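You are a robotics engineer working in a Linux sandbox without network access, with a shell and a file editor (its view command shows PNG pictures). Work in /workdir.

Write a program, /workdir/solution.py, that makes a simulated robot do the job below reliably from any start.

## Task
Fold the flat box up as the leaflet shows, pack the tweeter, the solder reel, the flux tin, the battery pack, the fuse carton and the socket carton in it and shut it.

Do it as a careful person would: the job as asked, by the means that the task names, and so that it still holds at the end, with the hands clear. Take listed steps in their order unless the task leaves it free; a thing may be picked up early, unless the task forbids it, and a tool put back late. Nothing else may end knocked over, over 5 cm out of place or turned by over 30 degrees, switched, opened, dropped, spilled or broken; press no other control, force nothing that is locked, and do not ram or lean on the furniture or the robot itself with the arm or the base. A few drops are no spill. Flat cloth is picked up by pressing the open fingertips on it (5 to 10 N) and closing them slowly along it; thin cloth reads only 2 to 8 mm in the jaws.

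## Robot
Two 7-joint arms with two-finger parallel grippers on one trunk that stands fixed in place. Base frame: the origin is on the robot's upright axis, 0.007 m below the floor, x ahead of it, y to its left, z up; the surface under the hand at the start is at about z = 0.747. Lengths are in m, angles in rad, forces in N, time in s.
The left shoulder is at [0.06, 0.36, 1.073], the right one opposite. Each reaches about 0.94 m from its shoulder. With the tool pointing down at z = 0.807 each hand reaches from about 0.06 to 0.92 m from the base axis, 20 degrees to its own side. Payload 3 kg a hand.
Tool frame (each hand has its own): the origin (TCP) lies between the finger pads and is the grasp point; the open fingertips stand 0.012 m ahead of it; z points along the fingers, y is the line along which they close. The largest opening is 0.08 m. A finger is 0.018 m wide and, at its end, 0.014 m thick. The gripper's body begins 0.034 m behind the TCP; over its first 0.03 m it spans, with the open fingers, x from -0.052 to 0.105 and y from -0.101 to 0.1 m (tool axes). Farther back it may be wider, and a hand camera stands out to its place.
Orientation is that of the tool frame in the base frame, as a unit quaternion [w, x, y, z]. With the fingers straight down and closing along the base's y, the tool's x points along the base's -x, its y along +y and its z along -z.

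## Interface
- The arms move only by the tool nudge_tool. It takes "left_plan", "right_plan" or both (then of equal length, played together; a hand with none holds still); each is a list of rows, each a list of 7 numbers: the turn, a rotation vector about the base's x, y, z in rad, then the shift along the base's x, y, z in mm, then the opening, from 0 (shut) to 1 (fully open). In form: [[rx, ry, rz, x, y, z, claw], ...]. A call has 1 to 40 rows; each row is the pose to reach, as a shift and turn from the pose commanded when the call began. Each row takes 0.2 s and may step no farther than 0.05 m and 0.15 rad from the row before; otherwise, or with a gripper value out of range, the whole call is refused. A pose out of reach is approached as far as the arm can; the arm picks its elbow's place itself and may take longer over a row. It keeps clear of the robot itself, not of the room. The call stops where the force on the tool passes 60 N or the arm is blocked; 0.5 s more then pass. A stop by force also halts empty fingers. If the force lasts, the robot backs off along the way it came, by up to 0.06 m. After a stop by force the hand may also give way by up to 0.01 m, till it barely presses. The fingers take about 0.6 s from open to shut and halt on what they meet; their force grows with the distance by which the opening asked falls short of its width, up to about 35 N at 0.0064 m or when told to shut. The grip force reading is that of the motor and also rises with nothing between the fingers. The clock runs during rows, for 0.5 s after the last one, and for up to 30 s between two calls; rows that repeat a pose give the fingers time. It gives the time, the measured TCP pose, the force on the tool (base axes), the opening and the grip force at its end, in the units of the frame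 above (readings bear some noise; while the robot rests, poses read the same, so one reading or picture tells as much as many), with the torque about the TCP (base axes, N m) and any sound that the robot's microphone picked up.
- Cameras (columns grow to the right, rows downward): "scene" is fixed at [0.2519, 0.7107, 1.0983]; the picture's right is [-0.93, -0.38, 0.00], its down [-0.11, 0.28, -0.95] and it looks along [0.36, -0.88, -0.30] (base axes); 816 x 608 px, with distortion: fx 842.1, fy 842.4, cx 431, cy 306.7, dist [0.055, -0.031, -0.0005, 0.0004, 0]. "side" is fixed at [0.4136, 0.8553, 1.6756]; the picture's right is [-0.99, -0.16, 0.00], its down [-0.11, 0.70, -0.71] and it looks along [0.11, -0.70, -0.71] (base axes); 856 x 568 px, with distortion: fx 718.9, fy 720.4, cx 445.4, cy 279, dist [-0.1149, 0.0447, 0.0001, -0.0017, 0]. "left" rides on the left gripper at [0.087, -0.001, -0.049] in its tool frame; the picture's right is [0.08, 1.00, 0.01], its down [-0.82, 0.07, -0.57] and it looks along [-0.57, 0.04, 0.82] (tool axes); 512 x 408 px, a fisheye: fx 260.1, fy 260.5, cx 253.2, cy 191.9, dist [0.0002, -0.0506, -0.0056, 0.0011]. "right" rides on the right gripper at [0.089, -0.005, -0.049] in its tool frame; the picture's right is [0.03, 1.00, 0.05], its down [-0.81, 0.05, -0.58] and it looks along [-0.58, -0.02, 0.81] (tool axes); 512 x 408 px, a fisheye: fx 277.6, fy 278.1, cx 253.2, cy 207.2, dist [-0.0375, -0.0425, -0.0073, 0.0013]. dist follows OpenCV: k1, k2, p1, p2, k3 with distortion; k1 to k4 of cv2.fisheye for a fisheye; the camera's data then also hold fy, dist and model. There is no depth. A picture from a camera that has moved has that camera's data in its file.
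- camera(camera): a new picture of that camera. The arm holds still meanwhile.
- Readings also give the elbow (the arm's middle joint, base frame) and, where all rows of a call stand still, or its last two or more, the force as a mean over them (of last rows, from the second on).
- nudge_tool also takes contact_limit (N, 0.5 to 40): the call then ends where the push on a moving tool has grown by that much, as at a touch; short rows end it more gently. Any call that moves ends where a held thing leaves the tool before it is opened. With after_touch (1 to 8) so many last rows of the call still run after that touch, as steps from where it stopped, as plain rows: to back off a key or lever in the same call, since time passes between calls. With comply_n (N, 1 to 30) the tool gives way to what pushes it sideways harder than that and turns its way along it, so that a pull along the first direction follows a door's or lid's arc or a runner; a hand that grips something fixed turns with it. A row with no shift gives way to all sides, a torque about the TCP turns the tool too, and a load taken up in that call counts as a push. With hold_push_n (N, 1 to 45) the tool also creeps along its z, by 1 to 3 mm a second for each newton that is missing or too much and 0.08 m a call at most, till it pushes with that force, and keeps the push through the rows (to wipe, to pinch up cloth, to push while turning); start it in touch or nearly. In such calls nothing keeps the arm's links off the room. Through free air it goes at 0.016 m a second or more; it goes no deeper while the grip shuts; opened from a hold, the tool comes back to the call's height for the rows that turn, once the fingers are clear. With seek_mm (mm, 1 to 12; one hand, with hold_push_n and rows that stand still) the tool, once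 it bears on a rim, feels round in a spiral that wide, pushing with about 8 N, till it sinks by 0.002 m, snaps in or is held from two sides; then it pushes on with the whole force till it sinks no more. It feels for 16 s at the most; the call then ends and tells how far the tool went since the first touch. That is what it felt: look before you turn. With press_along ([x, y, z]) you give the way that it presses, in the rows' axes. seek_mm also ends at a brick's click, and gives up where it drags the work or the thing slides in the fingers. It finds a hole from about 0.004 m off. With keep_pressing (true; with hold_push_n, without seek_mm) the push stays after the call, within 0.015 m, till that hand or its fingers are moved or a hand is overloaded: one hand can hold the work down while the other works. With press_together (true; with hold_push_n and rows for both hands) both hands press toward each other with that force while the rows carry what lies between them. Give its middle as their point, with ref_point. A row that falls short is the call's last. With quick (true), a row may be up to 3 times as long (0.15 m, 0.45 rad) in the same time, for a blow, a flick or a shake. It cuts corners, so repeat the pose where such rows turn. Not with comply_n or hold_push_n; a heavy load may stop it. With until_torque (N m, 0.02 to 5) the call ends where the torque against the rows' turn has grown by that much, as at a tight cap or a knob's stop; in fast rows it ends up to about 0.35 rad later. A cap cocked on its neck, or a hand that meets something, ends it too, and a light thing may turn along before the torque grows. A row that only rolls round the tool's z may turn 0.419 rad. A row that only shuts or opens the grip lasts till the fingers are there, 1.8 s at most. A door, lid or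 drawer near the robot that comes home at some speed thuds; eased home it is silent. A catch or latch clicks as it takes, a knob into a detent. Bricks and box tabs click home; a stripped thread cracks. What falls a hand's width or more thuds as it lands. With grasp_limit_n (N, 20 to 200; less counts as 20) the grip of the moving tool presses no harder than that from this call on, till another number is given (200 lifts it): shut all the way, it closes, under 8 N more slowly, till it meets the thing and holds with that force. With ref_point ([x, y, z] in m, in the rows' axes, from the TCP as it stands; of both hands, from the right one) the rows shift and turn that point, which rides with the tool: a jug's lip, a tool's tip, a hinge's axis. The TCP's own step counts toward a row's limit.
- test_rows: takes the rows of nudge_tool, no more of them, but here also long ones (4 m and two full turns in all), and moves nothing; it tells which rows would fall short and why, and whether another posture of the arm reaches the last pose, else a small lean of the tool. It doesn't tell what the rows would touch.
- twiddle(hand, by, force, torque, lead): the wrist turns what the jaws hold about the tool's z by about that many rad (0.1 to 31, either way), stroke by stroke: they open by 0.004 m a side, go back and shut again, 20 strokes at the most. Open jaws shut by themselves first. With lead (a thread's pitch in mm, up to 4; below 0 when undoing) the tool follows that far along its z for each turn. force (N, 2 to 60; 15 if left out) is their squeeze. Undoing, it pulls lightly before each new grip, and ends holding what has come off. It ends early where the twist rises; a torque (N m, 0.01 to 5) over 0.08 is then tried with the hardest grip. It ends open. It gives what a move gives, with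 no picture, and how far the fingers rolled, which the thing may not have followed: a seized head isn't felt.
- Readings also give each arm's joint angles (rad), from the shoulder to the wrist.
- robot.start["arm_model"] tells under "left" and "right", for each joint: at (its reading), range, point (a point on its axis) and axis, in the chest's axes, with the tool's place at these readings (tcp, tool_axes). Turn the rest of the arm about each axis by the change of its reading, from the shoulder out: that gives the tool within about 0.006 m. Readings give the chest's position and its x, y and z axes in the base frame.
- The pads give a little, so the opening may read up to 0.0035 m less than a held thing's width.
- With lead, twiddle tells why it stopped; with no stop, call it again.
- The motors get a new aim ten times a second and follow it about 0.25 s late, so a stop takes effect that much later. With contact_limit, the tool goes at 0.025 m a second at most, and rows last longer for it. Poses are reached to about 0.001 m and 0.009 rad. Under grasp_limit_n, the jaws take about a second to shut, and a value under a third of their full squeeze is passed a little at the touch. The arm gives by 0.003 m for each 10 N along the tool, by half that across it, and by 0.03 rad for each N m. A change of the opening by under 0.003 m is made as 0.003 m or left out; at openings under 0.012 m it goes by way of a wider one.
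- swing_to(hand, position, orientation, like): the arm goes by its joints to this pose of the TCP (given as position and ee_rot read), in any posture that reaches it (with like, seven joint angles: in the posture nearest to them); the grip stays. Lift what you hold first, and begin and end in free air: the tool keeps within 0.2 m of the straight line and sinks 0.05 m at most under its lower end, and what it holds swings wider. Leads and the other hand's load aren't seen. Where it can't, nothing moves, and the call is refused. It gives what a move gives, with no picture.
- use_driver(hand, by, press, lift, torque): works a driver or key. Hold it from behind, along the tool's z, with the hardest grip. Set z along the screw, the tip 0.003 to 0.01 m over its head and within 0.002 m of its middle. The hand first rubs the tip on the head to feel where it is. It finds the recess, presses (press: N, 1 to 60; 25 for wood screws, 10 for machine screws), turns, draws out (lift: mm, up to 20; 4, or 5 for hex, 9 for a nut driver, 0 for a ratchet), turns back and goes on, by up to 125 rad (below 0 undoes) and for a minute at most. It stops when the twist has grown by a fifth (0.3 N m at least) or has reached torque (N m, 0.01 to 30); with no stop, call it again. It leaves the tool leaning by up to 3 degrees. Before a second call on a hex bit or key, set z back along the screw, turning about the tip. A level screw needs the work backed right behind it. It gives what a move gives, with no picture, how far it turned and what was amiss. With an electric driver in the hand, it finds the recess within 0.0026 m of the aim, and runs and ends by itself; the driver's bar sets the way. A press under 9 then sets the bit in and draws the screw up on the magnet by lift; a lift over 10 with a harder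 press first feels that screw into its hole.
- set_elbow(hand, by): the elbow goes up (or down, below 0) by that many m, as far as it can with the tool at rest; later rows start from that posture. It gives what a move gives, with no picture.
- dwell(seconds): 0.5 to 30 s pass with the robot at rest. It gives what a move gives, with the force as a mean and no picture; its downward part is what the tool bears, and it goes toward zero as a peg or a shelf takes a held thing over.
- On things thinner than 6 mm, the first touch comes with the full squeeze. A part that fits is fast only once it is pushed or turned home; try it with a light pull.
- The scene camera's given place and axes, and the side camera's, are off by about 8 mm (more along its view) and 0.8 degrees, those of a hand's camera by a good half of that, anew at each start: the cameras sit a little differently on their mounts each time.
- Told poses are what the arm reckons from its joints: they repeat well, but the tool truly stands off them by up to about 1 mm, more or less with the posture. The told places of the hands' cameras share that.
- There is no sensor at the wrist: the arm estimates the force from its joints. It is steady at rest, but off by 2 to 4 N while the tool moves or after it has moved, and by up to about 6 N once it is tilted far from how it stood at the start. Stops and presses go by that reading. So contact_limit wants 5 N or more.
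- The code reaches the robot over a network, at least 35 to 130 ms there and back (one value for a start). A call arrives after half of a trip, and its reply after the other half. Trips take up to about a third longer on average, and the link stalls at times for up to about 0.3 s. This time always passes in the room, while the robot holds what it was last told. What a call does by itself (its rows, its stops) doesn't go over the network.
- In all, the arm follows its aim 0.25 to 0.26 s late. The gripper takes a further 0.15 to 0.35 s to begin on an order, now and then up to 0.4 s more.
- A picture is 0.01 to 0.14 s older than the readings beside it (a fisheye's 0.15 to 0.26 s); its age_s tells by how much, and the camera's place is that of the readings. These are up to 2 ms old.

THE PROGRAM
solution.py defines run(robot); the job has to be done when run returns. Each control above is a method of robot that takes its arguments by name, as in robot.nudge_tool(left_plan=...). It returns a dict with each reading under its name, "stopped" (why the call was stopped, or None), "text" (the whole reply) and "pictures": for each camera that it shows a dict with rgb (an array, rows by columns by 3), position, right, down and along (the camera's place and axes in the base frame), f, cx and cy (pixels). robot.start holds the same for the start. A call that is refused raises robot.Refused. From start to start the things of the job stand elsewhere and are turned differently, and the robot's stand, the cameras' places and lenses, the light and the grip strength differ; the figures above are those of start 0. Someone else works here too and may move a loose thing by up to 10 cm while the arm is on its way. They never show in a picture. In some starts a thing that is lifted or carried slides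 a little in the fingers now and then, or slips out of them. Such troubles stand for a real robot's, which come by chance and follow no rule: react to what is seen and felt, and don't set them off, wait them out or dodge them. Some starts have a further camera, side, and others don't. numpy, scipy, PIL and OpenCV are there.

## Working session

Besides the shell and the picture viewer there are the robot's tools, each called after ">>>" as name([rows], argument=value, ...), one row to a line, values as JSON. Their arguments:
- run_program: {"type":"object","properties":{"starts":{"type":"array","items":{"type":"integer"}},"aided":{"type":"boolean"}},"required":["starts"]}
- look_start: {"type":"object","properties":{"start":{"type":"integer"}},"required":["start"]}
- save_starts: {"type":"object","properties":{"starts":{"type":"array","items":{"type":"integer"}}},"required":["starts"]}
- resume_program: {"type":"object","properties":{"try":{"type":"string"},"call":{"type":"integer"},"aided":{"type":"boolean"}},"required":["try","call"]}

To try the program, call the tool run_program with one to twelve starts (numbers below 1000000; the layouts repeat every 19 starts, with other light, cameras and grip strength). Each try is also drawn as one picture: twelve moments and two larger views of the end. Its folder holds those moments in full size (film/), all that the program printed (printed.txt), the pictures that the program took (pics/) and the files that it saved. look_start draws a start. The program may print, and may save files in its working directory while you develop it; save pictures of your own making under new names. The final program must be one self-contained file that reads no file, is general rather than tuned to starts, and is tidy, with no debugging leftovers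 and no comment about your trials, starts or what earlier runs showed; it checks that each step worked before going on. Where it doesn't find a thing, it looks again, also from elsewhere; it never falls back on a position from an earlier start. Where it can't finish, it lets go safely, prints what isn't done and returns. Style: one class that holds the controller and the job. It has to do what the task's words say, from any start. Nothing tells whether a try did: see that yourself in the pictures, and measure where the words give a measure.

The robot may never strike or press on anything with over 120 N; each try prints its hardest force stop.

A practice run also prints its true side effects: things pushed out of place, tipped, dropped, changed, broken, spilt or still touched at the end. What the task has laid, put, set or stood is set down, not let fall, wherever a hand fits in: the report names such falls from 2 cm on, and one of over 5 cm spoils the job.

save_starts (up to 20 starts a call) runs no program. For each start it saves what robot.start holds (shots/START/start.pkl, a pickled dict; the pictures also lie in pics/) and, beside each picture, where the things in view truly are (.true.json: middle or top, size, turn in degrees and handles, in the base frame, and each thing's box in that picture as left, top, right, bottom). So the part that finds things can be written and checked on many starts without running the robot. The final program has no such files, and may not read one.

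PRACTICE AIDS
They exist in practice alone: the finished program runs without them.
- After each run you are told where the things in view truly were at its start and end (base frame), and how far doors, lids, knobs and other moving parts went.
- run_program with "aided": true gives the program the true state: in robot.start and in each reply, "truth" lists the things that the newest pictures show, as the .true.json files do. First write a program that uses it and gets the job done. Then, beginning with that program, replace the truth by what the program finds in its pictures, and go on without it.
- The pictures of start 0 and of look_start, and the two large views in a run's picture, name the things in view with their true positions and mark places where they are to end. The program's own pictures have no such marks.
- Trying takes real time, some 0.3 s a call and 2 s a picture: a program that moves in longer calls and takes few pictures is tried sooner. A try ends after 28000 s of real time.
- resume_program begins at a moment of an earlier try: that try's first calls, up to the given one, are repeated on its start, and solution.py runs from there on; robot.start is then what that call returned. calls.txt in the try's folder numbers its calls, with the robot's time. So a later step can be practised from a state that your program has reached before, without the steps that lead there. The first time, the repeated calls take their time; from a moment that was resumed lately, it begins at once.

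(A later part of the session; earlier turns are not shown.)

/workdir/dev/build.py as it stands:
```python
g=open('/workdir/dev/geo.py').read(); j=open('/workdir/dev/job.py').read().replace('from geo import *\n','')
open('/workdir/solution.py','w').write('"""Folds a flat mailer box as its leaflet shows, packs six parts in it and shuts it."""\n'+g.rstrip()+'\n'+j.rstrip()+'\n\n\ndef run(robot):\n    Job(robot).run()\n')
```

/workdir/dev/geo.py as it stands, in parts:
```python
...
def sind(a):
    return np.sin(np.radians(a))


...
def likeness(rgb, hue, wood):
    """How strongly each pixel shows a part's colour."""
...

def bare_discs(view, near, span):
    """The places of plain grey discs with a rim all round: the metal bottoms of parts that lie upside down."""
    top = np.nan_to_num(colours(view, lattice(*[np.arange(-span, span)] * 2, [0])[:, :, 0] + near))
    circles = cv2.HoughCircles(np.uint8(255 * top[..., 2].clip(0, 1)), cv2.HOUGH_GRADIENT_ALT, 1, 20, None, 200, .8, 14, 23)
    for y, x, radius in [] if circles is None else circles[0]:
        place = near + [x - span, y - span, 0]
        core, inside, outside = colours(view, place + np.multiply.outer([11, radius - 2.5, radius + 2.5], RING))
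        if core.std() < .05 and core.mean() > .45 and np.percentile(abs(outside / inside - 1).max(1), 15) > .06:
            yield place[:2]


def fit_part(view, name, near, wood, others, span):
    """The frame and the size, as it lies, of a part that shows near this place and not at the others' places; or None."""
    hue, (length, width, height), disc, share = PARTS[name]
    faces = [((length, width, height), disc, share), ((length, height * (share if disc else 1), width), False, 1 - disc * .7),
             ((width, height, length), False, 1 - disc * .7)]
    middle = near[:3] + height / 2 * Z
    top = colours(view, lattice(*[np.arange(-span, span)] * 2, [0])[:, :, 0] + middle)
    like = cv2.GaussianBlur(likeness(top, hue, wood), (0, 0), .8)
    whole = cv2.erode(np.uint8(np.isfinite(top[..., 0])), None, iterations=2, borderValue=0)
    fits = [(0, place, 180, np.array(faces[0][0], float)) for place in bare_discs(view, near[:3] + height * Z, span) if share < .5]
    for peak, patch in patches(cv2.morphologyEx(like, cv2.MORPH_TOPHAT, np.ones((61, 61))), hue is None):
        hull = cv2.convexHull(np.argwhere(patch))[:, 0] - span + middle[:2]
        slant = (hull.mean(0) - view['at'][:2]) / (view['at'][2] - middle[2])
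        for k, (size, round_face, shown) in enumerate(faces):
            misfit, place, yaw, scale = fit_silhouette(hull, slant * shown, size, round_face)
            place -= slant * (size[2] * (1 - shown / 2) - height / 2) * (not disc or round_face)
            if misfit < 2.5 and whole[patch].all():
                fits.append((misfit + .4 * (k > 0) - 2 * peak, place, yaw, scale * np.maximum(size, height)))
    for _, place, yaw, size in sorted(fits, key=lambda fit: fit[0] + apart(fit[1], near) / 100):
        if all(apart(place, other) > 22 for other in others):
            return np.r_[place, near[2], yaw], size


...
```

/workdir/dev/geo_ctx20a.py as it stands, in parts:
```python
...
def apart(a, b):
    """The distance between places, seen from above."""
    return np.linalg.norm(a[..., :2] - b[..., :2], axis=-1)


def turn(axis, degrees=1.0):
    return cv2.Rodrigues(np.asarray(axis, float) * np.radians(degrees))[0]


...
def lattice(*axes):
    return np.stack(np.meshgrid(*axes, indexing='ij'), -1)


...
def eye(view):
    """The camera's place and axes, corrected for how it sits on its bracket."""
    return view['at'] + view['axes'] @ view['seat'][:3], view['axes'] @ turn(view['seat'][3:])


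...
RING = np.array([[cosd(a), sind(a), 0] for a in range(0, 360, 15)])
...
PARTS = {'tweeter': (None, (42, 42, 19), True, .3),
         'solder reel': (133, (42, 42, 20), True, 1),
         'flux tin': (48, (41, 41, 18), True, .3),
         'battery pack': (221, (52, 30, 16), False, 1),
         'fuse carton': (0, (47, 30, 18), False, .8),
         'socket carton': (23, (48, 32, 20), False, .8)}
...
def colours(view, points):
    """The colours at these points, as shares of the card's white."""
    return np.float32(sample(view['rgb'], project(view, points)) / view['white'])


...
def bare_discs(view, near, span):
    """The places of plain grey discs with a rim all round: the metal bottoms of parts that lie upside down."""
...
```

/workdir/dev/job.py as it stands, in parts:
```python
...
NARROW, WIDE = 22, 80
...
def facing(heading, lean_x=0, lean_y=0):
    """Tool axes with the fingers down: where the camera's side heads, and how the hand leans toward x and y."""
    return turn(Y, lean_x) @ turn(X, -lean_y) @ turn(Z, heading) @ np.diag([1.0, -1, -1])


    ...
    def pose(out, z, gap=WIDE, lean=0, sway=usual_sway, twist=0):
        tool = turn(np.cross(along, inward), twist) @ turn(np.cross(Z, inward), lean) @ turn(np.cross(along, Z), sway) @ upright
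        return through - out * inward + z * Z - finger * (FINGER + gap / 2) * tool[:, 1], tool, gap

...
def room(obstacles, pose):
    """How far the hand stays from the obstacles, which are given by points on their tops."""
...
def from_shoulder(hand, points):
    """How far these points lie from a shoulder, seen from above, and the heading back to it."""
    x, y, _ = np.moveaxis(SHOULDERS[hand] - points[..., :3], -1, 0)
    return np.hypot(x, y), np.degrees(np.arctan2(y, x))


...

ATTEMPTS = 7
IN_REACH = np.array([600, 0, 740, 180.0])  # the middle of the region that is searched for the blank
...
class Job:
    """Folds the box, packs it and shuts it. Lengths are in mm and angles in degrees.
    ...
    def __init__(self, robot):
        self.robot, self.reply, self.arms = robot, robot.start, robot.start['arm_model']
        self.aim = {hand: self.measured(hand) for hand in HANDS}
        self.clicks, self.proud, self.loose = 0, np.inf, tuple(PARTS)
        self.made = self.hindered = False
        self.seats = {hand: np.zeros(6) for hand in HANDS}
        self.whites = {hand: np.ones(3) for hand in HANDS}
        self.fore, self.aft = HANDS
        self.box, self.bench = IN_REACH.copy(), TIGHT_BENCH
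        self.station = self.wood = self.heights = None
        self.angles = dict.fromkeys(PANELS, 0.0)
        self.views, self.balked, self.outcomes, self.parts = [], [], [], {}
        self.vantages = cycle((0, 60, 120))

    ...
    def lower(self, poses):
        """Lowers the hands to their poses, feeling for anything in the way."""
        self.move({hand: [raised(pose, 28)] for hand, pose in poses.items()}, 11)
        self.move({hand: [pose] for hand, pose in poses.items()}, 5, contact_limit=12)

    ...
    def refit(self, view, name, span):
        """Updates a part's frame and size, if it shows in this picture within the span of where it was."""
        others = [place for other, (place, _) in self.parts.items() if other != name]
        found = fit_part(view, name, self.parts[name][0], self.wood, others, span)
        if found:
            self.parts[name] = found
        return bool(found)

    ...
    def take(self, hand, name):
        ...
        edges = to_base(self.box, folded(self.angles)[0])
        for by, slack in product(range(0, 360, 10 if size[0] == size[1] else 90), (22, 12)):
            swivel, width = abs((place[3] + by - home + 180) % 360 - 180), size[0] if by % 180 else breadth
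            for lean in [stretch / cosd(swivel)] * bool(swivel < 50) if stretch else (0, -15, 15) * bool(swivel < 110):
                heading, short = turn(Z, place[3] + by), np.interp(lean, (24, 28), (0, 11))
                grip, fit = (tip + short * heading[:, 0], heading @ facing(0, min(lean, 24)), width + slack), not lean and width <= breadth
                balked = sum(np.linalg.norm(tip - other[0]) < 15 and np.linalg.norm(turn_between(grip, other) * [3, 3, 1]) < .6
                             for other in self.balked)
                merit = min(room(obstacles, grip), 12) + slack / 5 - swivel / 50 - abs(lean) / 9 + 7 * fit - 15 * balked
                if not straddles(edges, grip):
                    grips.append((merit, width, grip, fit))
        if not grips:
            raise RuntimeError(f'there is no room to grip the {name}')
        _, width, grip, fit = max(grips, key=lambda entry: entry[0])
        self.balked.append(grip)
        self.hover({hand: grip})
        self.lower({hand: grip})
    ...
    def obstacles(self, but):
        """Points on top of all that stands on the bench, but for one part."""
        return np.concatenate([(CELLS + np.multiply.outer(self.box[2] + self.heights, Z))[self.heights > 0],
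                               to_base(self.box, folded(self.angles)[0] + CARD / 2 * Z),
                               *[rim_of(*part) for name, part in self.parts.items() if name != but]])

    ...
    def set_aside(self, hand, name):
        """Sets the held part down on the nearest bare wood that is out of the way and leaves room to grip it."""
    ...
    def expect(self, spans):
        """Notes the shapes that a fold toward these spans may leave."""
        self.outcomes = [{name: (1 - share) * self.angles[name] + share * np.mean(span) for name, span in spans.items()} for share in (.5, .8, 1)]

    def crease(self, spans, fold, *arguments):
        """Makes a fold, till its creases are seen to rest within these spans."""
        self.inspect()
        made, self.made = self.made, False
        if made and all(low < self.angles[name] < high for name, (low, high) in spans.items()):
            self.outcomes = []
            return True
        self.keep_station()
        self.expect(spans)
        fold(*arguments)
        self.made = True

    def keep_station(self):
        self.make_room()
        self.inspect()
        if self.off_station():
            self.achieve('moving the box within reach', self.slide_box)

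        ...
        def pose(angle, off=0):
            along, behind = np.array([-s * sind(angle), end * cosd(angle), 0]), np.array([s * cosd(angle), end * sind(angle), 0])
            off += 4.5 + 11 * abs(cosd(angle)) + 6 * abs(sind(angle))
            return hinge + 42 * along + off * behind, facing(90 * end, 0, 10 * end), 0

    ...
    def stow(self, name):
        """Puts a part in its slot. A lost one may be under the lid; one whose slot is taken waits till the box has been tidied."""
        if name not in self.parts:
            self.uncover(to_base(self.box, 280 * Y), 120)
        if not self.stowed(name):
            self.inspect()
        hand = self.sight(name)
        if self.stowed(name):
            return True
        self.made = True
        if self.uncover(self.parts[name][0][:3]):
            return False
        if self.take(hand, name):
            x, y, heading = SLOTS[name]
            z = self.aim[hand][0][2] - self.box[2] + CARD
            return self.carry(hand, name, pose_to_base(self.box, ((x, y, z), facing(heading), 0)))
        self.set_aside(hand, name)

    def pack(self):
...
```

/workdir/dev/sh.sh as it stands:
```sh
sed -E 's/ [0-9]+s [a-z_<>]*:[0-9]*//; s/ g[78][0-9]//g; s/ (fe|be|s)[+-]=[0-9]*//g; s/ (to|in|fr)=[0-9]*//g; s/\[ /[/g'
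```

```bash
cd /workdir && sed -n '/def raise_edge/,/def stand_sides/p' dev/job.py; awk '$1>=411 && $1<=432' runs/171_start43702/log.txt | sh dev/sh.sh | cut -c1-150; echo; awk '$1>=583 && $1<=598' runs/171_start43702/log.txt | sh dev/sh.sh | cut -c1-150; echo; grep -n '#12' runs/171_start43701/rep.txt | cut -c1-80;  echo; awk '$1>=1491 && $1<=1560' runs/171_start43700/log.txt | sed -E 's/ [0-9]+s / /; s/ g[78][0-9]//g; s/ (fe|be|s)[+-]=[0-9]*//g; s/ (to|in|fr)=[0-9]*//g; s/\[ /[/g' | cut -c1-150 | grep -v 'tuck_elbow\|look_from\|hover'
```

```text
    def raise_edge(self, hand, pose, crease, length, top=48, tilt=3):
        """Walks a flat panel's edge up the back of a finger, and swings the panel up by it.

        Short panels need a firm push, which is gauged by how far the arm flexes.
        """
        edge, flex = crease + length, np.clip(280 / length, 3, 5.5)
        bite = 2 * flex
        self.come_down({hand: pose(edge + 8, 4, NARROW)})
        self.work({hand: [pose(edge + 8, -1, NARROW, 4, 0), pose(edge - 6, -1, NARROW, 4, 0), pose(edge - 6, 2, NARROW, 0, 0)]}, 4)
        for _ in range(3 if length < 50 else 2):
            self.work({hand: [pose(edge - bite + abs(twist) / 10, 2, NARROW, sway=sway + tilt, twist=twist) for sway, twist in WALK]})
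            bite += np.clip(2 * (flex - apart(self.measured(hand)[0], self.aim[hand][0])), 0, flex / 2)
        arc = [pose(crease + length * cosd(angle) - np.interp(angle, (20, 48), (bite, 7.5)),
                    max(2, length * sind(angle) - 6 - length / 45), NARROW, sway=0)
               for angle in (0, 14, *range(20, top, 10), top)]
        self.work({hand: arc}, max(3, length / 14))

    def side_pusher(self, hand, y, stagger=0, swivel=0):
        """The left hand takes the near side and the right hand the far one; they lean apart, for their wrists to pass."""
        mirror, s = (1 if each == 'left' else -1 for each in (self.fore, hand))
        return pusher(mirror * (swivel - 90 * s), (y - mirror * s * stagger) * Y, mirror, -13)

    def fold_side(self, s, y, crease, length):
        """Folds up a side wall or a wing with one hand, while the other holds the blank down across from it."""
        hand, other = HANDS[::s]
        push, hold = self.side_pusher(hand, y, 28), self.side_pusher(other, y, 48, 20)(52, CARD + 1, lean=2.5)
        ready = {each: [self.side_pusher(each, y, 70)(135 - gap / 2, 90, gap)] for each, gap in ((hand, NARROW), (other, WIDE))}
        self.work(ready)
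        for each in HANDS:
            self.tuck_elbow(each)
        self.pin(other, hold, 28)
        self.raise_edge(hand, push, crease, length, tilt=-3)
        self.spread(hand)
        self.work({hand: [push(crease + 33, length - 14, NARROW)] * 3}, 8)
        self.work({hand: [push(crease + 35, 55, NARROW)] + ready[hand], other: [raised(hold, 55)] + ready[other]}, 20)

    def stand_sides(self):
411 l[149 150 90] f[-3 1 -1] r[-148 291 90] f[1 1 -1] g22 b[-0 2 2] y-0
412 b[-0 2 2] y-0
413 b[-0 2 2] y-0
414 l[99 208 95] f[-1 3 0] b[-0 2 2] y-0
415 l[99 208 39] f[-1 1 1] b[-0 2 2] y-0
416 l[99 208 11] f[-2 1 2] b[-0 2 7] y-0 t4
417 l[99 209 6] f[5 -3 20] b[-0 3 14] y-0 t7
418 l[99 209 5] f[7 -6 30] b[-0 3 14] y-0 t7
419 l[99 209 5] f[7 -4 29] r[-161 249 95] f[0 -0 -0] g22 b[-0 3 14] y-0 t7
420 l[99 209 5] f[7 -5 30] r[-162 248 33] f[1 -1 -1] g22 b[-0 3 14] y-0 t7
421 l[99 209 5] f[6 -5 30] r[-161 249 5] f[1 0 -1] g22 b[-0 3 14] y-0 t7
422 l[99 209 5] f[7 -6 31] r[-152 249 4] f[-9 -1 -1] g21 b[-0 3 14] y-0 t7 w-=6
423 l[99 209 5] f[7 -4 30] r[-143 253 3] f[2 1 1] g22 b[-0 4 14] y-0 t7 w-=-0
424 l[99 209 5] f[7 -4 30] r[-141 253 3] f[1 0 1] g22 b[-0 4 14] y-0 t7
425 l[99 209 5] f[7 -4 30] r[-138 253 3] f[1 1 3] g22 b[-0 4 14] y-0 t7
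426 l[99 209 5] f[7 -6 31] r[-134 248 22] f[0 0 1] g22 b[-0 4 14] y-0 t7
427 l[99 209 5] f[7 -5 30] r[-134 248 22] f[0 0 0] b[-0 4 14] y-0 t7
428 l[99 209 5] f[7 -6 30] r[-149 249 24] f[0 0 -0] g22 b[-0 4 14] y-0 t7
429 l[148 149 90] f[-1 3 1] r[-148 291 89] f[1 1 -2] g22 b[-1 2 2] y-0
430 l[21 -140 220] f[-2 3 2] r[-44 241 240] f[2 2 -1] b[-1 2 2] y-0

583 l[99 208 95] f[-1 1 0] b[1 1 2] y0
584 l[100 209 39] f[0 3 -1] b[1 1 2] y0
585 l[100 208 11] f[-1 3 1] b[1 2 10] y0 t6
586 l[99 209 6] f[4 -4 20] b[1 3 17] y0 t9
587 l[99 209 5] f[6 -7 31] b[1 3 17] y0 t9
588 l[99 209 5] f[5 -4 30] r[-162 249 95] f[2 1 -1] g22 b[1 3 17] y0 t9
589 l[99 209 5] f[5 -4 30] r[-162 249 32] f[0 -2 -1] g22 b[1 3 17] y0 t9
590 l[99 209 5] f[5 -5 31] r[-163 249 4] f[1 1 -1] g22 b[1 3 17] y0 t9
591 l[99 209 5] f[6 -4 29] r[-152 249 3] f[-10 1 -1] g20 b[0 3 17] y0 t9 w-=5
592 l[100 209 5] f[7 -2 29] r[-148 256 3] f[-11 6 -3] g20 b[-2 5 16] y-1 t9 w-=13
593 l[101 209 5] f[8 -2 29] r[-147 256 2] f[-9 4 -4] g20 b[-2 5 16] y-1 t9 w-=20
594 l[101 209 5] f[8 -2 30] r[-146 255 2] f[-7 6 -2] g21 b[-3 5 16] y-1 t9 w-=28
595 l[101 209 5] f[8 -3 30] r[-134 250 20] f[-2 -0 -4] g21 b[-2 5 16] y-1 t9 w-=56
596 l[101 209 5] f[8 -3 30] r[-136 249 22] f[-4 -2 1] b[-3 5 16] y-1 t9 w-=108
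597 l[101 209 5] f[8 -2 30] r[-149 249 24] f[1 0 -1] g22 b[-3 5 16] y-1 t9 w-=57
598 l[149 150 90] f[-2 1 -0] r[-148 291 90] f[2 0 -0] g22 b[-3 4 2] y-1

14:537 857s #12 0.93 b[-0. 1. 1.] y-0 w+=52/55

1500 lower:265 l[-0 -78 50] f[-1 2 0] g30 b[1 1 1] y-0
1501 lower:266 l[-0 -78 23] f[0 2 -1] g30 b[1 1 1] y-0
1502 grip_front_wall:753 l[-0 -78 22] f[-0 1 -0] g10 b[1 0 1] y-0
1505 lower:265 r[-100 324 35] f[2 0 -2] b[0 0 1] y-0
1506 lower:266 r[-100 323 7] f[1 1 -1] b[0 0 1] y-0
1507 set_back:976 l[-1 -78 22] f[-1 1 5] g10 b[0 0 1] y-0
1508 set_back:978 r[-100 39 173] f[1 2 -1] b[0 0 1] y-0 li=22 ba=90
1509 set_back:978 r[-100 31 171] f[1 1 -1] b[0 0 1] y-0 li=25
1510 set_back:979 b[0 0 1] y-0
1511 set_back:980 r[-100 233 113] f[0 0 0] b[0 1 1] y-0
1512 tuck_wings:996 r[-85 183 134] f[3 1 -2] b[0 1 1] y-0 li=10 ba=46
1513 tuck_wings:997 l[0 -150 110] f[-1 -0 -2] b[0 1 1] y-0
1515 tuck_wings:999 l[176 157 123] f[-1 0 -1] b[0 1 1] y-0
1516 tuck_wings:1002 l[138 158 123] f[10 -2 -1] r[-52 183 134] f[-9 -0 -2] b[7 -0 2] y2 w-=99 w+=113
1517 tuck_wings:1005 l[138 -56 112] f[10 -2 5] r[-52 -17 135] f[-9 2 -4] b[-0 -172 1] y-1 w-=101 li=76 ba=4
1518 tuck_wings:1008 l[138 -60 109] f[8 -1 7] r[-52 -22 132] f[-8 3 -1] b[-0 -174 1] y-1 li=82 ba=-0
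1519 tuck_wings:1008 l[137 -64 106] f[8 -1 10] r[-53 -26 130] f[-9 3 2] b[-0 -174 1] y-1 fl=59 w-=99 w+=112
1520 tuck_wings:1008 l[137 -68 102] f[9 -1 9] r[-54 -29 126] f[-10 2 2] b[-0 -175 1] y-1 fl=64 li=85
1521 tuck_wings:1008 l[138 -71 97] f[11 -3 10] r[-54 -33 121] f[-12 1 3] b[-0 -175 1] y-1 fl=72
1522 tuck_wings:1008 l[138 -75 93] f[9 -1 10] r[-54 -36 118] f[-9 3 4] b[-0 -175 1] y-1 fl=83 li=87
1523 tuck_wings:1008 l[138 -78 88] f[7 -3 8] r[-54 -39 115] f[-7 4 10] b[-0 -175 1] y-1 fl=92 w-=96 w+=108
1524 part_hands:290 l[181 -77 83] f[-0 -1 -1] r[-63 -40 116] f[1 1 0] b[-0 -179 1] y-0 fl=81 w-=59 w+=65
1525 shift_hold:1016 l[126 -52 101] f[-2 -1 -0] r[-63 -27 99] f[2 -0 -2] b[14 -244 1] y4 fl=56 li=44 ba=7
1526 shift_hold:1017 r[0 64 55] f[2 0 -2] b[14 -244 1] y4
1527 shift_hold:1018 l[40 -150 135] f[0 2 -0] b[15 -244 1] y2 w+=64 ba=9
1528 tuck_flap:1031 l[-0 -158 132] f[0 1 -0] b[15 -244 1] y2
1529 tuck_flap:1033 l[-0 -92 34] f[0 1 -1] b[12 -235 1] y1 li=40
1530 tuck_flap:1034 r[0 46 57] f[2 1 -1] b[11 -236 1] y1 fl=60 li=46 ba=5
1531 tuck_flap:1035 l[-0 -72 60] f[-1 -0 0] b[11 -238 1] y1 fl=58
1532 tuck_flap:1037 l[0 -72 56] f[-1 1 -0] r[-0 47 43] f[2 1 -1] b[11 -247 1] y1 fl=64 ba=0
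1533 tuck_flap:1037 l[0 -79 56] f[-0 0 0] r[-0 47 37] f[1 1 -2] b[13 -251 1] y1 fl=59 li=44 ba=2
1534 tuck_flap:1038 l[-0 -225 110] f[-2 2 -0] b[13 -251 1] y1 fl=57 ba=5
1535 tuck_flap:1039 r[0 47 28] f[2 -0 -2] b[13 -251 1] y1
1536 tuck_flap:1040 b[13 -251 1] y1
1537 tuck_flap:1042 r[0 64 41] f[2 -1 -2] b[13 -251 1] y1
1538 rise:284 l[-0 -224 110] f[-1 2 -0] r[0 64 109] f[1 -0 -3] b[13 -251 1] y1
1558 rise:284 l[31 137 274] f[1 3 -1] r[26 477 273] f[1 -0 -2] b[1 2 1] y-0
```

```bash
cd /workdir && cat > /tmp/v.py <<'E'
import pickle,glob,sys,warnings; warnings.simplefilter('ignore')
sys.path.insert(0,'dev')
from job import *
np.set_printoptions(precision=2,suppress=True,linewidth=200)
def load(run,after,k=0):
    f=sorted((int(f.split('/')[-1][1:-4]),f) for f in glob.glob(f'runs/171_start{run}/c*.pkl') if int(f.split('/')[-1][1:-4])>after)[k][1]
    D=pickle.load(open(f,'rb')); v=D['views'][0]; v['rgb']=np.float32(v['rgb']); v['grey']=v['rgb'].mean(2); return f,D,v
if __name__=='__main__':
  ims=[]
  for run,after,n in ((43713,688,'tweeter'),(43715,828,'flux tin')):
    row=[]
    for k in (0,1):
        f,D,v=load(run,after,k); c=np.array(D['T'][n]['centre'])*1000; near=np.r_[c[:2],D['box'][2]+PARTS[n][1][2]]
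        print(f,c,list(bare_discs(v,near,60)))
        span=60
        top=np.nan_to_num(colours(v,lattice(*[np.arange(-span,span)]*2,[0])[:,:,0]+near))
        for p1 in (200,100,50): 
            cs=cv2.HoughCircles(np.uint8(255*top[...,2].clip(0,1)),cv2.HOUGH_GRADIENT_ALT,1,20,None,p1,.8,14,23); print(p1,cs)
        if cs is not None:
            y,x,r=cs[0][0]; place=near+[x-span,y-span,0]
            core,inside,outside_=colours(v,place+np.multiply.outer([11,r-2.5,r+2.5],RING)); print(core.std(),core.mean(),np.percentile(abs(outside_/inside-1).max(1),15))
        row+=[np.uint8(np.nan_to_num(v['rgb'])),cv2.resize(np.uint8(200*top.clip(0,1.27)),(408,408))]
    ims.append(np.hstack(row))
  cv2.imwrite('/tmp/m1.png',cv2.resize(np.vstack(ims)[...,::-1],None,fx=.75,fy=.75))
E
python /tmp/v.py
cat > /tmp/w.py <<'E'
exec(open('/tmp/v.py').read().split("if __name__")[0])
for run,after in((43708,905),(43704,1000)):
    f,D,v=load(run,after,1); j=Job.__new__(Job); j.__dict__.update(D); n='battery pack'; j.refit(v,n,135)
    place,size=j.parts[n]; reach,home=from_shoulder('left',place); ob=j.obstacles(n); tip=place[:3]+6*Z
    print(f,place,size,reach,home)
    for by in range(0,360,90):
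        sw=abs((place[3]+by-home+180)%360-180); w=size[0] if by%180 else np.median(size)
        if sw<110: print(by,round(sw),round(w),[round(room(o,(tip,turn(Z,place[3]+by)@facing(0),w+12))) for o in(ob,ob[ob[:,2]<1000])])
E
python /tmp/w.py
```

```text
runs/171_start43713/c697.pkl [ 537. -159.  745.] []
200 [[[60.   58.   18.08]]]
100 [[[60.   58.   18.08]]]
50 [[[60.   58.   18.08]]]
0.06799698 0.50436115 0.12801592
runs/171_start43713/c700.pkl [ 537. -159.  745.] []
200 [[[56.   59.   19.04]]]
100 [[[56.   59.   19.04]]]
50 [[[56.   59.   19.04]]]
0.120749496 0.41950047 0.17056322
runs/171_start43715/c841.pkl [557. 208. 759.] []
200 None
100 [[[61.   54.   19.43]]]
50 [[[61.   54.   19.43]]]
0.02846428 0.8197467 0.010438618
runs/171_start43715/c844.pkl [557. 208. 759.] []
200 [[[61.   55.   18.89]]]
100 [[[61.   55.   18.89]]]
50 [[[61.   55.   18.91]]]
0.023657775 0.843167 0.007091555
runs/171_start43708/c940.pkl [765.   132.76 741.11 254.  ] [47.06 27.15 14.48] 740.7209222066874 162.13473961368896
0 92 27 [4, 4]
180 88 27 [4, 4]
270 2 47 [4, 4]
runs/171_start43704/c1037.pkl [711.47 248.33 747.06 260.  ] [45.78 26.41 14.09] 660.9682883712488 170.27337192131296
0 90 26 [4, 4]
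180 90 26 [4, 4]
270 0 46 [4, 4]
```

View /tmp/m1.png

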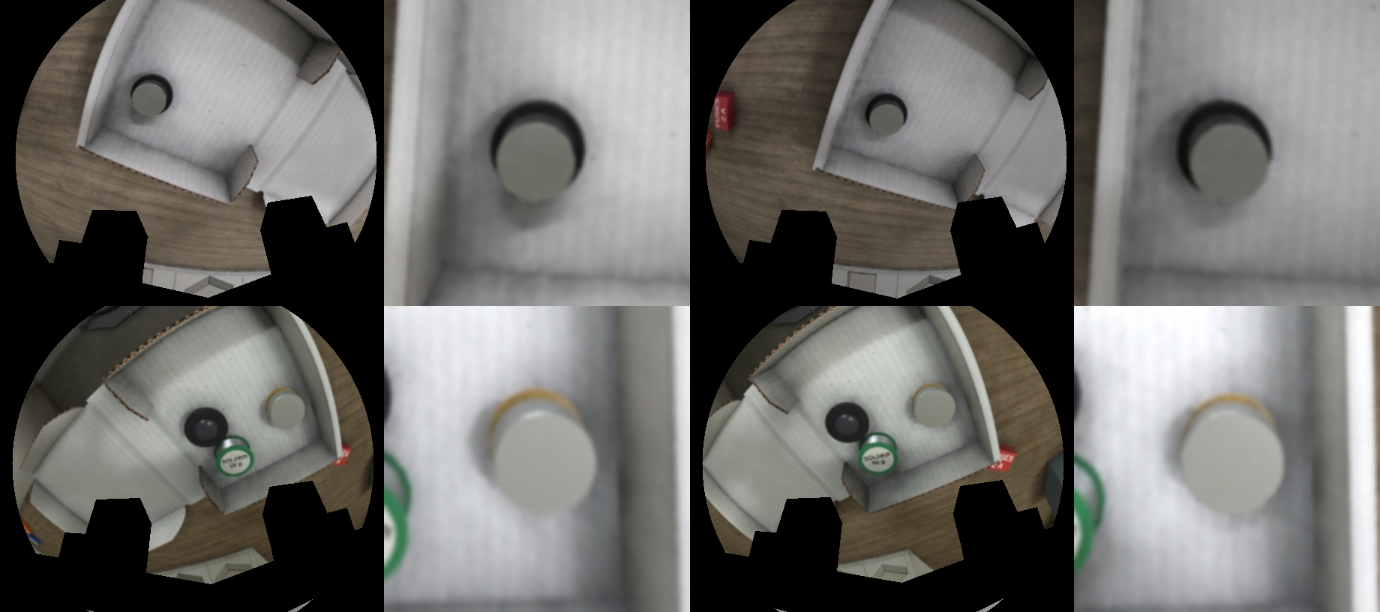

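```bash
cd /workdir && awk '$1>=919 && $1<=933' runs/171_start43708/log.txt | sed -E 's/ [0-9]+s / /; s/ (fe|be|s)[+-]=[0-9]*//g; s/ (to|in|fr)=[0-9]*//g; s/\[ /[/g; s/ b\[.*//' | cut -c1-100; echo; grep -n 'take:\|carry:' runs/171_start43704/log.txt | tail -24 | sed -E 's/^[0-9]+://; s/ [0-9]+s / /; s/\[ /[/g; s/ b\[.*//' | grep take
cat > /tmp/x.py <<'E'
exec(open('/tmp/v.py').read().split("if __name__")[0])
from multiprocessing import Pool
cv2.setNumThreads(1)
def one(f):
    D=pickle.load(open(f,'rb')); v=D['views'][0]; v['rgb']=np.float32(v['rgb']); out=[]
    at,ax=eye(v); z=D['box'][2]+18; near=at+ax[:,2]*(z-at[2])/ax[2,2]; near=(near+np.r_[at[:2],z])/2; span=135
    top=np.nan_to_num(colours(v,lattice(*[np.arange(-span,span)]*2,[0])[:,:,0]+near))
    cs=cv2.HoughCircles(np.uint8(255*top[...,2].clip(0,1)),cv2.HOUGH_GRADIENT_ALT,1,20,None,100,.8,14,23)
    for y,x,r in [] if cs is None else cs[0]:
        place=near+[x-span,y-span,0]
        core,c11,inside,outside_=colours(v,place+np.multiply.outer([7,11,r-2.5,r+2.5],RING)); d=abs(outside_/inside-1).max(1)
        n=min((n for n in PARTS if n in D['T']),key=lambda n:apart(np.array(D['T'][n]['centre'])*1000,place)); e=apart(np.array(D['T'][n]['centre'])*1000,place)
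        if core.std()<.07 and core.mean()>.3: out.append((f[5:],n,round(e),D['T'][n]['tilt'],*np.round([core.std(),c11.std(),core.mean(),np.percentile(d,15),np.median(d),r],2).tolist()))
    return out
fs=sorted(glob.glob('runs/171_*/c*.pkl')); print(len(fs))
with Pool(8) as p: R=sum(p.map(one,fs),[])
good=[r for r in R if r[2]<12 and r[3]>150 and r[1] in('tweeter','flux tin')]
print(len(good)); a=np.array([r[4:] for r in good]); print(a.min(0),np.median(a,0),a.max(0))
bad=[r for r in R if r not in good]; print(len(bad))
for r in bad[:14]: print(r[:4],np.array(r[4:]))
E
time python /tmp/x.py
```

```text
919 tuck_elbow:307
920 hover:270 l[-194 -53 96] f[-1 -0 1] g69
921 lower:265 l[-194 -53 34] f[1 -2 0] g69
922 lower:266 l[-194 -53 6] f[0 -1 0] g69
923 take:501 l[-194 -53 6] f[0 -2 0] g51
924 carry:536 l[-194 -53 54] f[0 -1 -0] g51
925 carry:537 l[-194 -52 54] f[-0 -1 0] g51
926 lower:265 l[-194 -51 34] f[0 -2 0] g51
927 lower:266 l[-194 -51 6] f[1 -1 0] g51
928 carry:548 l[-195 -52 31] f[0 -2 1] g63
929 carry:549 l[-194 -52 97] f[-1 -2 1] g63
930 look_from:336 l[20 -140 220] f[1 0 0] g80 r[-45 240 240] f[2 1 2] g80
933 tuck_elbow:307

993 take:501 l[-191 18 6] f[-0 0 -1] g50
1017 take:501 l[-191 16 6] f[-1 1 2] g50
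1041 take:501 l[-191 17 6] f[-0 -1 2] g50
1065 take:501 l[-191 18 7] f[-1 -1 3] g50
1089 take:501 l[-191 18 6] f[-0 1 1] g0
350
22
[ 0.01  0.02  0.46   nan   nan 17.27] [ 0.02  0.03  0.72   nan   nan 19.57] [ 0.06  0.12  0.88   nan   nan 20.76]
17
('171_start43700/c1255.pkl', 'tweeter', 2, 0) [ 0.07  0.06  0.32  0.58  2.4  20.84]
('171_start43701/c844.pkl', 'tweeter', 2, 0) [ 0.07  0.05  0.31  0.7   1.5  20.11]
('171_start43704/c138.pkl', 'tweeter', 4, 0) [ 0.04  0.06  0.38  0.12  0.32 19.18]
('171_start43704/c59.pkl', 'tweeter', 2, 0) [ 0.05  0.05  0.35  0.31  0.52 20.02]
('171_start43704/c913.pkl', 'tweeter', 2, 0) [ 0.07  0.06  0.4   0.58  1.7  20.65]
('171_start43705/c109.pkl', 'tweeter', 1, 0) [ 0.06  0.05  0.32  0.23  0.62 19.54]
('171_start43705/c64.pkl', 'tweeter', 2, 0) [ 0.04  0.05  0.32  0.4   0.9  19.25]
('171_start43705/c71.pkl', 'tweeter', 2, 0) [ 0.05  0.02  0.32  0.38  0.52 18.82]
('171_start43705/c753.pkl', 'tweeter', 0, 0) [ 0.06  0.03  0.33  0.33  0.67 19.42]
('171_start43708/c391.pkl', 'tweeter', 3, 0) [ 0.05  0.04  0.37  0.06  0.72 19.89]
('171_start43708/c752.pkl', 'tweeter', 100, 0) [ 0.03  0.05  0.74  0.04  0.2  19.28]
('171_start43708/c76.pkl', 'tweeter', 2, 0) [ 0.06  0.12  0.34  0.12  0.81 20.26]
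('171_start43711/c712.pkl', 'tweeter', 1, 0) [ 0.05  0.08  0.38  0.45  1.99 21.9 ]
('171_start43713/c55.pkl', 'flux tin', 100, 0) [ 0.03  0.04  1.07  0.02  0.37 19.66]
real	0m3.440s
user	0m4.685s
sys	0m1.590s
```

```bash
cd /workdir && awk '$1>=997' runs/171_start43711/log.txt | sed -E 's/ [0-9]+s / /; s/\[ /[/g; s/ b\[.*//' | awk '{k=$2; sub(/:.*/,"",k); if(k!=p || NR%90==0) print; p=k}' | cut -c1-90 | head -24; cat > /tmp/y.py <<'E'
exec(open('/tmp/v.py').read().split("if __name__")[0])
ims=[np.uint8(np.nan_to_num(load(r,a)[2]['rgb'])) for r,a in((43708,751),(43713,54),(43711,996))]
cv2.imwrite('/tmp/m1.png',cv2.resize(np.hstack(ims)[...,::-1],None,fx=.8,fy=.8))
E
python /tmp/y.py
```

```text
998 hover:270 r[17 217 95] f[-1 1 1] g54
999 lower:265 r[17 217 34] f[-1 0 1] g54
1001 close_gently:515 r[17 216 6] f[-0 -1 1] g40
1087 close_gently:519 r[17 216 9] f[1 -1 0] g34
1177 close_gently:519 r[17 217 8] f[-2 -0 -0] g32
1267 close_gently:519 r[17 217 9] f[-1 1 -0] g29
1357 close_gently:519 r[17 217 9] f[-1 -1 -0] g27
1447 close_gently:519 r[17 216 9] f[-0 -1 0] g25
1537 close_gently:519 r[17 216 9] f[-0 -0 0] g22
1627 close_gently:519 r[17 217 9] f[-0 -1 1] g20
```

View /tmp/m1.png

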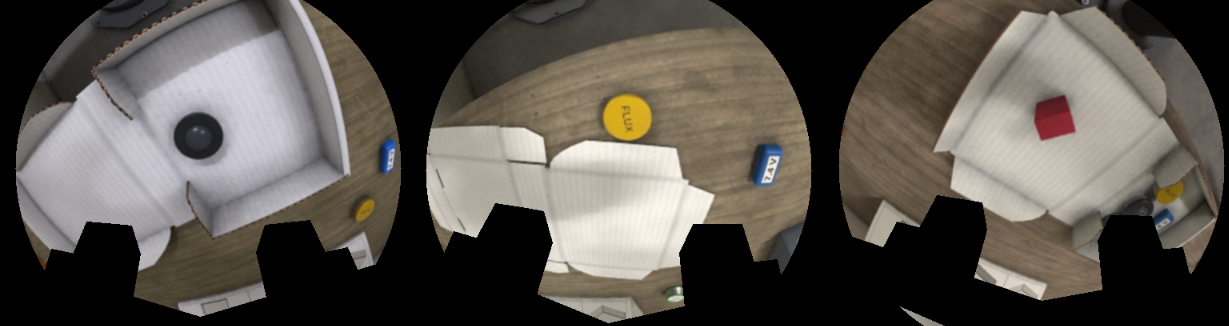

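```bash
cd /workdir && sed -i 's/np.percentile(d,15),np.median(d),r\],2)/*np.percentile(d,[15,25,33,50]),r],3)/; s/core.std()<.07 and core.mean()>.3/core.std()<.05 and core.mean()>.42/' /tmp/x.py && cat >> /tmp/x.py <<'E'
print()
for r in good:
    if not r[7]>.06 or r[5]>.05: print(r[0][9:],r[1],r[2],np.array(r[4:]))
E
sed -i "s#glob.glob('runs/171_\*/c\*.pkl')#glob.glob('runs/171_*/c*.pkl')+glob.glob('runs/1[456]*/c*.pkl')#" /tmp/x.py; python /tmp/x.py 2>&1 | cut -c1-130 | head -50
```

```text
1114
21
[ 0.01  0.02  0.5    nan   nan   nan   nan 17.27] [ 0.02  0.03  0.71   nan   nan   nan   nan 19.51] [ 0.04  0.12  0.88   nan   nan
7
('145_start25/c77.pkl', 'socket carton', 101, 0) [ 0.01  0.01  1.05  0.01  0.02  0.08  0.52 19.71]
('148_start51/c52.pkl', 'flux tin', 98, 0) [ 0.02  0.03  1.    0.02  0.05  0.1   0.37 19.62]
('148_start84/c56.pkl', 'battery pack', 58, 0) [ 0.01  0.01  1.16  0.01  0.03  0.07  0.17 19.68]
('148_start84/c742.pkl', 'solder reel', 102, 0) [ 0.05  0.07  0.45   nan   nan   nan   nan 18.21]
('148_start94/c682.pkl', 'tweeter', 96, 0) [ 0.02  0.04  0.68  0.03  0.04  0.07  0.09 18.71]
('171_start43708/c752.pkl', 'tweeter', 100, 0) [ 0.03  0.05  0.74  0.04  0.06  0.13  0.2  19.28]
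('171_start43713/c55.pkl', 'flux tin', 100, 0) [ 0.03  0.04  1.07  0.02  0.05  0.06  0.37 19.66]

43713/c697.pkl tweeter 2 [ 0.02  0.09  0.55  0.08  0.21  0.35  3.48 18.42]
43713/c700.pkl tweeter 4 [ 0.01  0.12  0.51  0.05  0.16  0.35  0.97 18.88]
43713/c703.pkl tweeter 2 [ 0.03  0.11  0.54  0.11  0.35  0.76  3.84 19.64]
43713/c797.pkl tweeter 2 [ 0.02  0.11  0.52  0.2   0.45  0.52  3.82 18.87]
43713/c822.pkl tweeter 3 [ 0.03  0.09  0.57  0.06  0.09  0.27  1.05 18.55]
43713/c932.pkl tweeter 2 [ 0.02  0.11  0.5   0.11  0.27  0.61  3.94 18.66]
43715/c1250.pkl flux tin 2 [ 0.04  0.07  0.85  0.08  0.13  0.23  0.3  19.96]
43715/c1327.pkl flux tin 4 [ 0.02  0.02  0.8   0.01  0.03  0.05  0.09 19.51]
43715/c1382.pkl flux tin 4 [ 0.02  0.02  0.75  0.02  0.04  0.05  0.13 20.02]
43715/c841.pkl flux tin 6 [ 0.02  0.03  0.81  0.01  0.01  0.03  0.08 19.37]
43715/c844.pkl flux tin 5 [ 0.02  0.02  0.84  0.01  0.01  0.03  0.09 19.28]
43715/c954.pkl flux tin 1 [ 0.02  0.02  0.67   nan   nan   nan   nan 20.6 ]
```

```bash
cd /workdir && sed -n '/^def against/,/^def score_parts/p' dev/geo.py | head -24; sed -i 's/\*np.percentile(d,\[15,25,33,50\]),r\],3)/np.percentile(d,15),*np.sort(likeness(colours(v,place+np.multiply.outer(r+np.arange(0,5),RING)),48,D["wood"]).max(0))[-3:],r],3)/' /tmp/x.py; python /tmp/x.py 2>&1 | cut -c1-130 | tail -21
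```

```text
def against(rgb, wood):
    """How much lighter than the wood these colours are, and how their tint differs (logarithms)."""
    ratio = np.log((rgb + .02) / (wood + .02))
    return ratio.mean(-1), ratio - ratio.mean(-1, keepdims=True)


def unlike(rgb, wood):
    """Over 1 for colours that the wood does not take on, even in a shadow."""
    light, tint = against(rgb, wood)
    return np.nan_to_num(np.hypot(np.maximum(light / .3, -light / .7), np.linalg.norm(tint, axis=-1) / .13))


def likeness(rgb, hue, wood):
    """How strongly each pixel shows a part's colour."""
    if hue is None:
        light, tint = against(rgb, wood)
        dark = np.clip(.1 - light - np.maximum(tint @ [1, 0, -1], -.4), 0, 1.2) / 2
        return np.nan_to_num(dark * np.clip(2 - np.ptp(rgb, axis=-1) / .12, 0, 1))
    h, s, v = cv2.split(cv2.cvtColor(np.nan_to_num(rgb), cv2.COLOR_RGB2HSV))
    floor, width, gain = (np.ptp(wood), 22, 1) if hue < 90 else (.03, 45, 2)
    return gain * np.maximum(s * v - floor, 0) * np.exp(-(((h - hue + 180) % 360 - 180) / width) ** 2)


def score_parts(views, wood, height):
7
('145_start25/c77.pkl', 'socket carton', 101, 0) [ 0.01  0.01  1.05  0.01  0.    0.    0.   19.71]
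('148_start51/c52.pkl', 'flux tin', 98, 0) [ 0.02  0.03  1.    0.02  0.    0.    0.   19.62]
('148_start84/c56.pkl', 'battery pack', 58, 0) [ 0.01  0.01  1.16  0.01  0.    0.    0.   19.68]
('148_start84/c742.pkl', 'solder reel', 102, 0) [ 0.05  0.07  0.44   nan  0.    0.    0.   18.21]
('148_start94/c682.pkl', 'tweeter', 96, 0) [ 0.02  0.04  0.68  0.03  0.    0.    0.   18.71]
('171_start43708/c752.pkl', 'tweeter', 100, 0) [ 0.03  0.05  0.74  0.04  0.    0.    0.   19.28]
('171_start43713/c55.pkl', 'flux tin', 100, 0) [ 0.03  0.04  1.07  0.02  0.    0.    0.   19.66]

43713/c697.pkl tweeter 2 [ 0.02  0.09  0.55  0.08  0.    0.    0.   18.42]
43713/c700.pkl tweeter 4 [ 0.01  0.12  0.51  0.05  0.    0.    0.   18.88]
43713/c703.pkl tweeter 2 [ 0.03  0.11  0.54  0.11  0.    0.    0.   19.64]
43713/c797.pkl tweeter 2 [ 0.02  0.11  0.52  0.2   0.    0.    0.   18.87]
43713/c822.pkl tweeter 3 [ 0.03  0.09  0.57  0.06  0.    0.    0.   18.55]
43713/c932.pkl tweeter 2 [ 0.02  0.11  0.5   0.11  0.    0.    0.   18.66]
43715/c1250.pkl flux tin 2 [ 0.04  0.07  0.85  0.08  0.03  0.18  0.24 19.96]
43715/c1327.pkl flux tin 4 [ 0.02  0.02  0.8   0.01  0.09  0.15  0.16 19.51]
43715/c1382.pkl flux tin 4 [ 0.02  0.02  0.75  0.02  0.08  0.08  0.15 20.02]
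43715/c841.pkl flux tin 6 [ 0.02  0.03  0.81  0.01  0.14  0.17  0.18 19.37]
43715/c844.pkl flux tin 5 [ 0.02  0.02  0.84  0.01  0.09  0.13  0.14 19.28]
43715/c954.pkl flux tin 1 [ 0.02  0.02  0.67   nan  0.    0.    0.01 20.6 ]
```

```bash
cd /workdir && awk '$1>=1559' runs/171_start43700/log.txt | sed -E 's/ [0-9]+s / /; s/ g[78][0-9]//g; s/ (fe|be|s)[+-]=[0-9]*//g; s/ (to|in|fr)=[0-9]*//g; s/\[ /[/g' | cut -c1-150 | grep 'set_back\|tuck_wings\|part_hands\|slide_box'; python - <<'E' 2>/dev/null
import pickle,glob,sys,numpy as np
sys.path.insert(0,'dev')
np.set_printoptions(precision=1,suppress=True,linewidth=200)
for f in sorted(glob.glob('runs/171_start43700/[0-9]*.pkl'),key=lambda f:int(f.split('/')[-1][:-4]))[-9:]:
    D=pickle.load(open(f,'rb')); print(f.split('/')[-1],D['box'],np.array(D['T']['flat box']['centre'][:2])*1000,{k:(round(D['angles'][k]),round(D['tangles'].get(k,0))) for k in('back','lid','wing+')})
E
```

```text
1572 slide_box:644 l[-7 151 22] f[-1 2 -1] g10 b[-5 229 1] y-1 ba=127
1603 slide_box:644 l[-3 -4 22] f[-0 1 -1] g10 b[-2 74 1] y0 ba=43
1619 set_back:976 l[-1 -78 22] f[2 0 7] g10 b[0 0 1] y-0
1620 set_back:978 r[-100 39 174] f[3 2 -3] b[0 1 1] y-0
1621 set_back:978 r[-100 30 172] f[1 0 -2] b[0 1 1] y-0
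1622 set_back:979 b[0 1 1] y-0
1623 set_back:980 r[-101 235 115] f[1 4 2] b[0 0 1] y-0
1624 tuck_wings:996 l[-1 -79 22] f[1 -0 8] g10 r[-86 130 155] f[-0 1 1] b[1 -0 1] y-0
1625 tuck_wings:997 l[0 -150 110] f[-1 2 -1] b[1 -1 1] y-0 li=88 ba=-0
1627 tuck_wings:999 l[177 100 134] f[-1 -0 -2] b[17 -49 1] y5 li=54 ba=14
1628 tuck_wings:1002 l[133 100 134] f[-1 -2 -1] r[-49 129 155] f[1 1 -2] b[20 -54 1] y3
1629 part_hands:290 l[178 100 133] f[-1 -1 -1] r[-64 128 162] f[1 1 -2] b[20 -54 1] y3 li=50
1647 slide_box:644 l[-20 -20 22] f[0 1 1] g10 b[-15 58 1] y-4 ba=42
1491.pkl [556.9  30.4 746.9 178.3] [555.  29.] {'back': (2, 7), 'lid': (10, 4), 'wing+': (50, 51)}
1497.pkl [556.4  30.4 746.9 178.3] [555.  29.] {'back': (2, 7), 'lid': (10, 4), 'wing+': (50, 51)}
1561.pkl [553.5 306.5 746.9 179.1] [552. 305.] {'back': (4, 5), 'lid': (45, 43), 'wing+': (61, 64)}
1566.pkl [553.4 306.4 746.9 179.1] [552. 305.] {'back': (4, 5), 'lid': (44, 43), 'wing+': (61, 64)}
1596.pkl [555.5 103.3 746.9 177.8] [554. 102.] {'back': (6, 7), 'lid': (43, 42), 'wing+': (61, 64)}
1609.pkl [556.4  30.4 746.9 178.1] [555.  29.] {'back': (7, 8), 'lid': (42, 41), 'wing+': (61, 64)}
1634.pkl [539.9  86.6 746.9 181. ] [538.  85.] {'back': (14, 15), 'lid': (45, 47), 'wing+': (60, 64)}
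1640.pkl [539.9  88.  746.9 181.6] [538.  85.] {'back': (90, 15), 'lid': (88, 47), 'wing+': (87, 64)}
1653.pkl [558.7  29.4 746.9 179. ] [557.  30.] {'back': (92, 14), 'lid': (85, 46), 'wing+': (87, 64)}
```

```bash
cd /workdir && python - <<'E'
def edit(p,pairs):
    s=open(p).read()
    for a,b in pairs:
        assert s.count(a)==1,(a,s.count(a)); s=s.replace(a,b)
    open(p,'w').write(s)
edit('dev/geo.py',[
('''def bare_discs(view, near, span):
    """The places of plain grey discs with a rim all round: the metal bottoms of parts that lie upside down."""''',
'''def bare_discs(view, near, span, hue, wood):
    """The places of plain grey discs with a rim all round or a sliver of this hue: the metal bottoms of parts that lie upside down."""'''),
('None, 200, .8, 14, 23','None, 100, .8, 14, 23'),
('''        core, inside, outside = colours(view, place + np.multiply.outer([11, radius - 2.5, radius + 2.5], RING))
        if core.std() < .05 and core.mean() > .45 and np.percentile(abs(outside / inside - 1).max(1), 15) > .06:
''','''        core, inside, *beyond = colours(view, place + np.multiply.outer([7, *radius + np.array([-2.5, 0, 1.2, 2.5])], RING))
        sliver = hue is not None and np.sum(likeness(np.array(beyond), hue, wood).max(0) > .05) > 1
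        if core.std() < .045 and core.mean() > .47 and (sliver or np.percentile(abs(beyond[-1] / inside - 1).max(1), 20) > .06):
'''),
('bare_discs(view, near[:3] + height * Z, span) if share < .5]','bare_discs(view, near[:3] + height * Z, span, hue, wood) if share < .5]'),
('''    fits = [(0, place, 180, np.array(faces[0][0], float)) for place''','''    fits = [(0, place, 180, np.array(faces[0][0], float))
            for place'''),
])
edit('dev/job.py',[
('ATTEMPTS = 7','ATTEMPTS = 9'),
('self.clicks, self.proud, self.loose = 0, np.inf, tuple(PARTS)','self.clicks, self.dip, self.proud = 0, 0, np.inf\n        self.loose, self.regrips = tuple(PARTS), dict.fromkeys(PARTS, 0)'),
(' + 7 * fit - 15 * balked',' + (7 + 4 * self.regrips[name]) * fit - 15 * balked'),
('''facing(heading), 0)))
        self.set_aside(hand, name)''','''facing(heading), 0)))
        self.regrips[name] += 1
        self.set_aside(hand, name)'''),
('''        bite = 2 * flex
''','''        bite, low = 2 * flex, 2 - self.dip
'''),
('pose(edge - 6, 2, NARROW, 0, 0)','pose(edge - 6, low, NARROW, 0, 0)'),
('abs(twist) / 10, 2, NARROW','abs(twist) / 10, low, NARROW'),
('max(2, length * sind(angle)','max(low, length * sind(angle)'),
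('''        """Makes a fold, till its creases are seen to rest within these spans."""''','''        """Makes a fold, till its creases are seen to rest within these spans. If it was made in vain, the finger goes in lower."""'''),
('''            self.outcomes = []
            return True
        self.keep_station()
        self.expect(spans)
''','''            self.outcomes, self.dip = [], 0
            return True
        self.dip = (self.dip + made) % 3
        self.keep_station()
        self.expect(spans)
'''),
])
E
sed -n '/def stand_sides/,/def pin_floor/p' dev/job.py | head -12; python dev/build.py && python -m py_compile solution.py && cp solution.py dev/sol_172.py; python -m pyflakes solution.py 2>&1 | head; grep -n 'outside\b' solution.py | cut -c1-120
cat > /tmp/z.py <<'E'
import pickle,glob,sys,warnings; warnings.simplefilter('ignore')
sys.path.insert(0,'dev'); import job, sol_165 as A, sol_172 as B, numpy as np, cv2
from multiprocessing import Pool
cv2.setNumThreads(1)
def one(f):
    D=pickle.load(open(f,'rb')); v=D['views'][0]; v['rgb']=np.float32(v['rgb']); out=[]
    for n in('tweeter','flux tin'):
        if n not in D['parts'] or A.apart(D['parts'][n][0],v['at'])>190: continue
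        others=[p for o,(p,_) in D['parts'].items() if o!=n]; t=np.array(D['T'][n]['centre'])*1000
        r=[M.fit_part(v,n,D['parts'][n][0],D['wood'],others,135) for M in(A,B)]
        out.append((f[9:],n,D['T'][n]['tilt'],*[x and round(A.apart(x[0],t)) for x in r]))
    return out
with Pool(8) as p: R=sum(p.map(one,sorted(glob.glob('runs/171_*/c*.pkl')+glob.glob('runs/1[456]*/c*.pkl'))),[])
print(len(R),[r for r in R if r[-1]!=r[-2]])
E
python /tmp/z.py
```

```text
    def stand_sides(self):
        """Sets the side walls upright. One that has not come up may lie too low for the fingers, and is folded anew."""
        if self.made:
            self.inspect()
            for s, name in zip((1, -1), UPRIGHT):
                if self.angles[name] < 60:
                    self.made = False
                    self.achieve('folding a side anew', self.crease, {name: (33, 70)}, self.fold_side, s, 0, 96.5, 45.5)
        return self.crease(UPRIGHT, self.set_sides)

    def set_sides(self):
        """Bends both side walls far over, so that they spring back upright."""
python3.13: No module named pyflakes
135:    """A hand camera's picture, blanked outside the lens and where the hand itself shows."""
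181:    """The few frames, among these shifts and turns, whose silhouette is lightest inside and darkest outside."""
188:            inside, outside = (sample(view['grey'], project(view, shifts + to_base(frame + [0, 0, 0, by], marks)))
190:            score[i] += np.nansum(np.clip(np.log((inside + 4) / (outside + 4)), -.3, .5), axis=1)
627:def outside(zones, frame, points):
628:    """How far these points lie outside the zones."""
634:    return outside(zones, frame, points) < margin
1371:            return min(outside(LID_ZONES, frame, place), wanted)
939 [('start43713/c700.pkl', 'tweeter', 180, None, 4), ('start43713/c703.pkl', 'tweeter', 180, None, 3), ('start43713/c797.pkl', 'tweeter', 180, None, 3), ('start43713/c822.pkl', 'tweeter', 180, None, 4), ('start43713/c868.pkl', 'tweeter', 180, None, 2), ('start43713/c932.pkl', 'tweeter', 180, 154, 2), ('start43715/c1250.pkl', 'flux tin', 180, 95, 1), ('start43715/c844.pkl', 'flux tin', 180, None, 6)]
```

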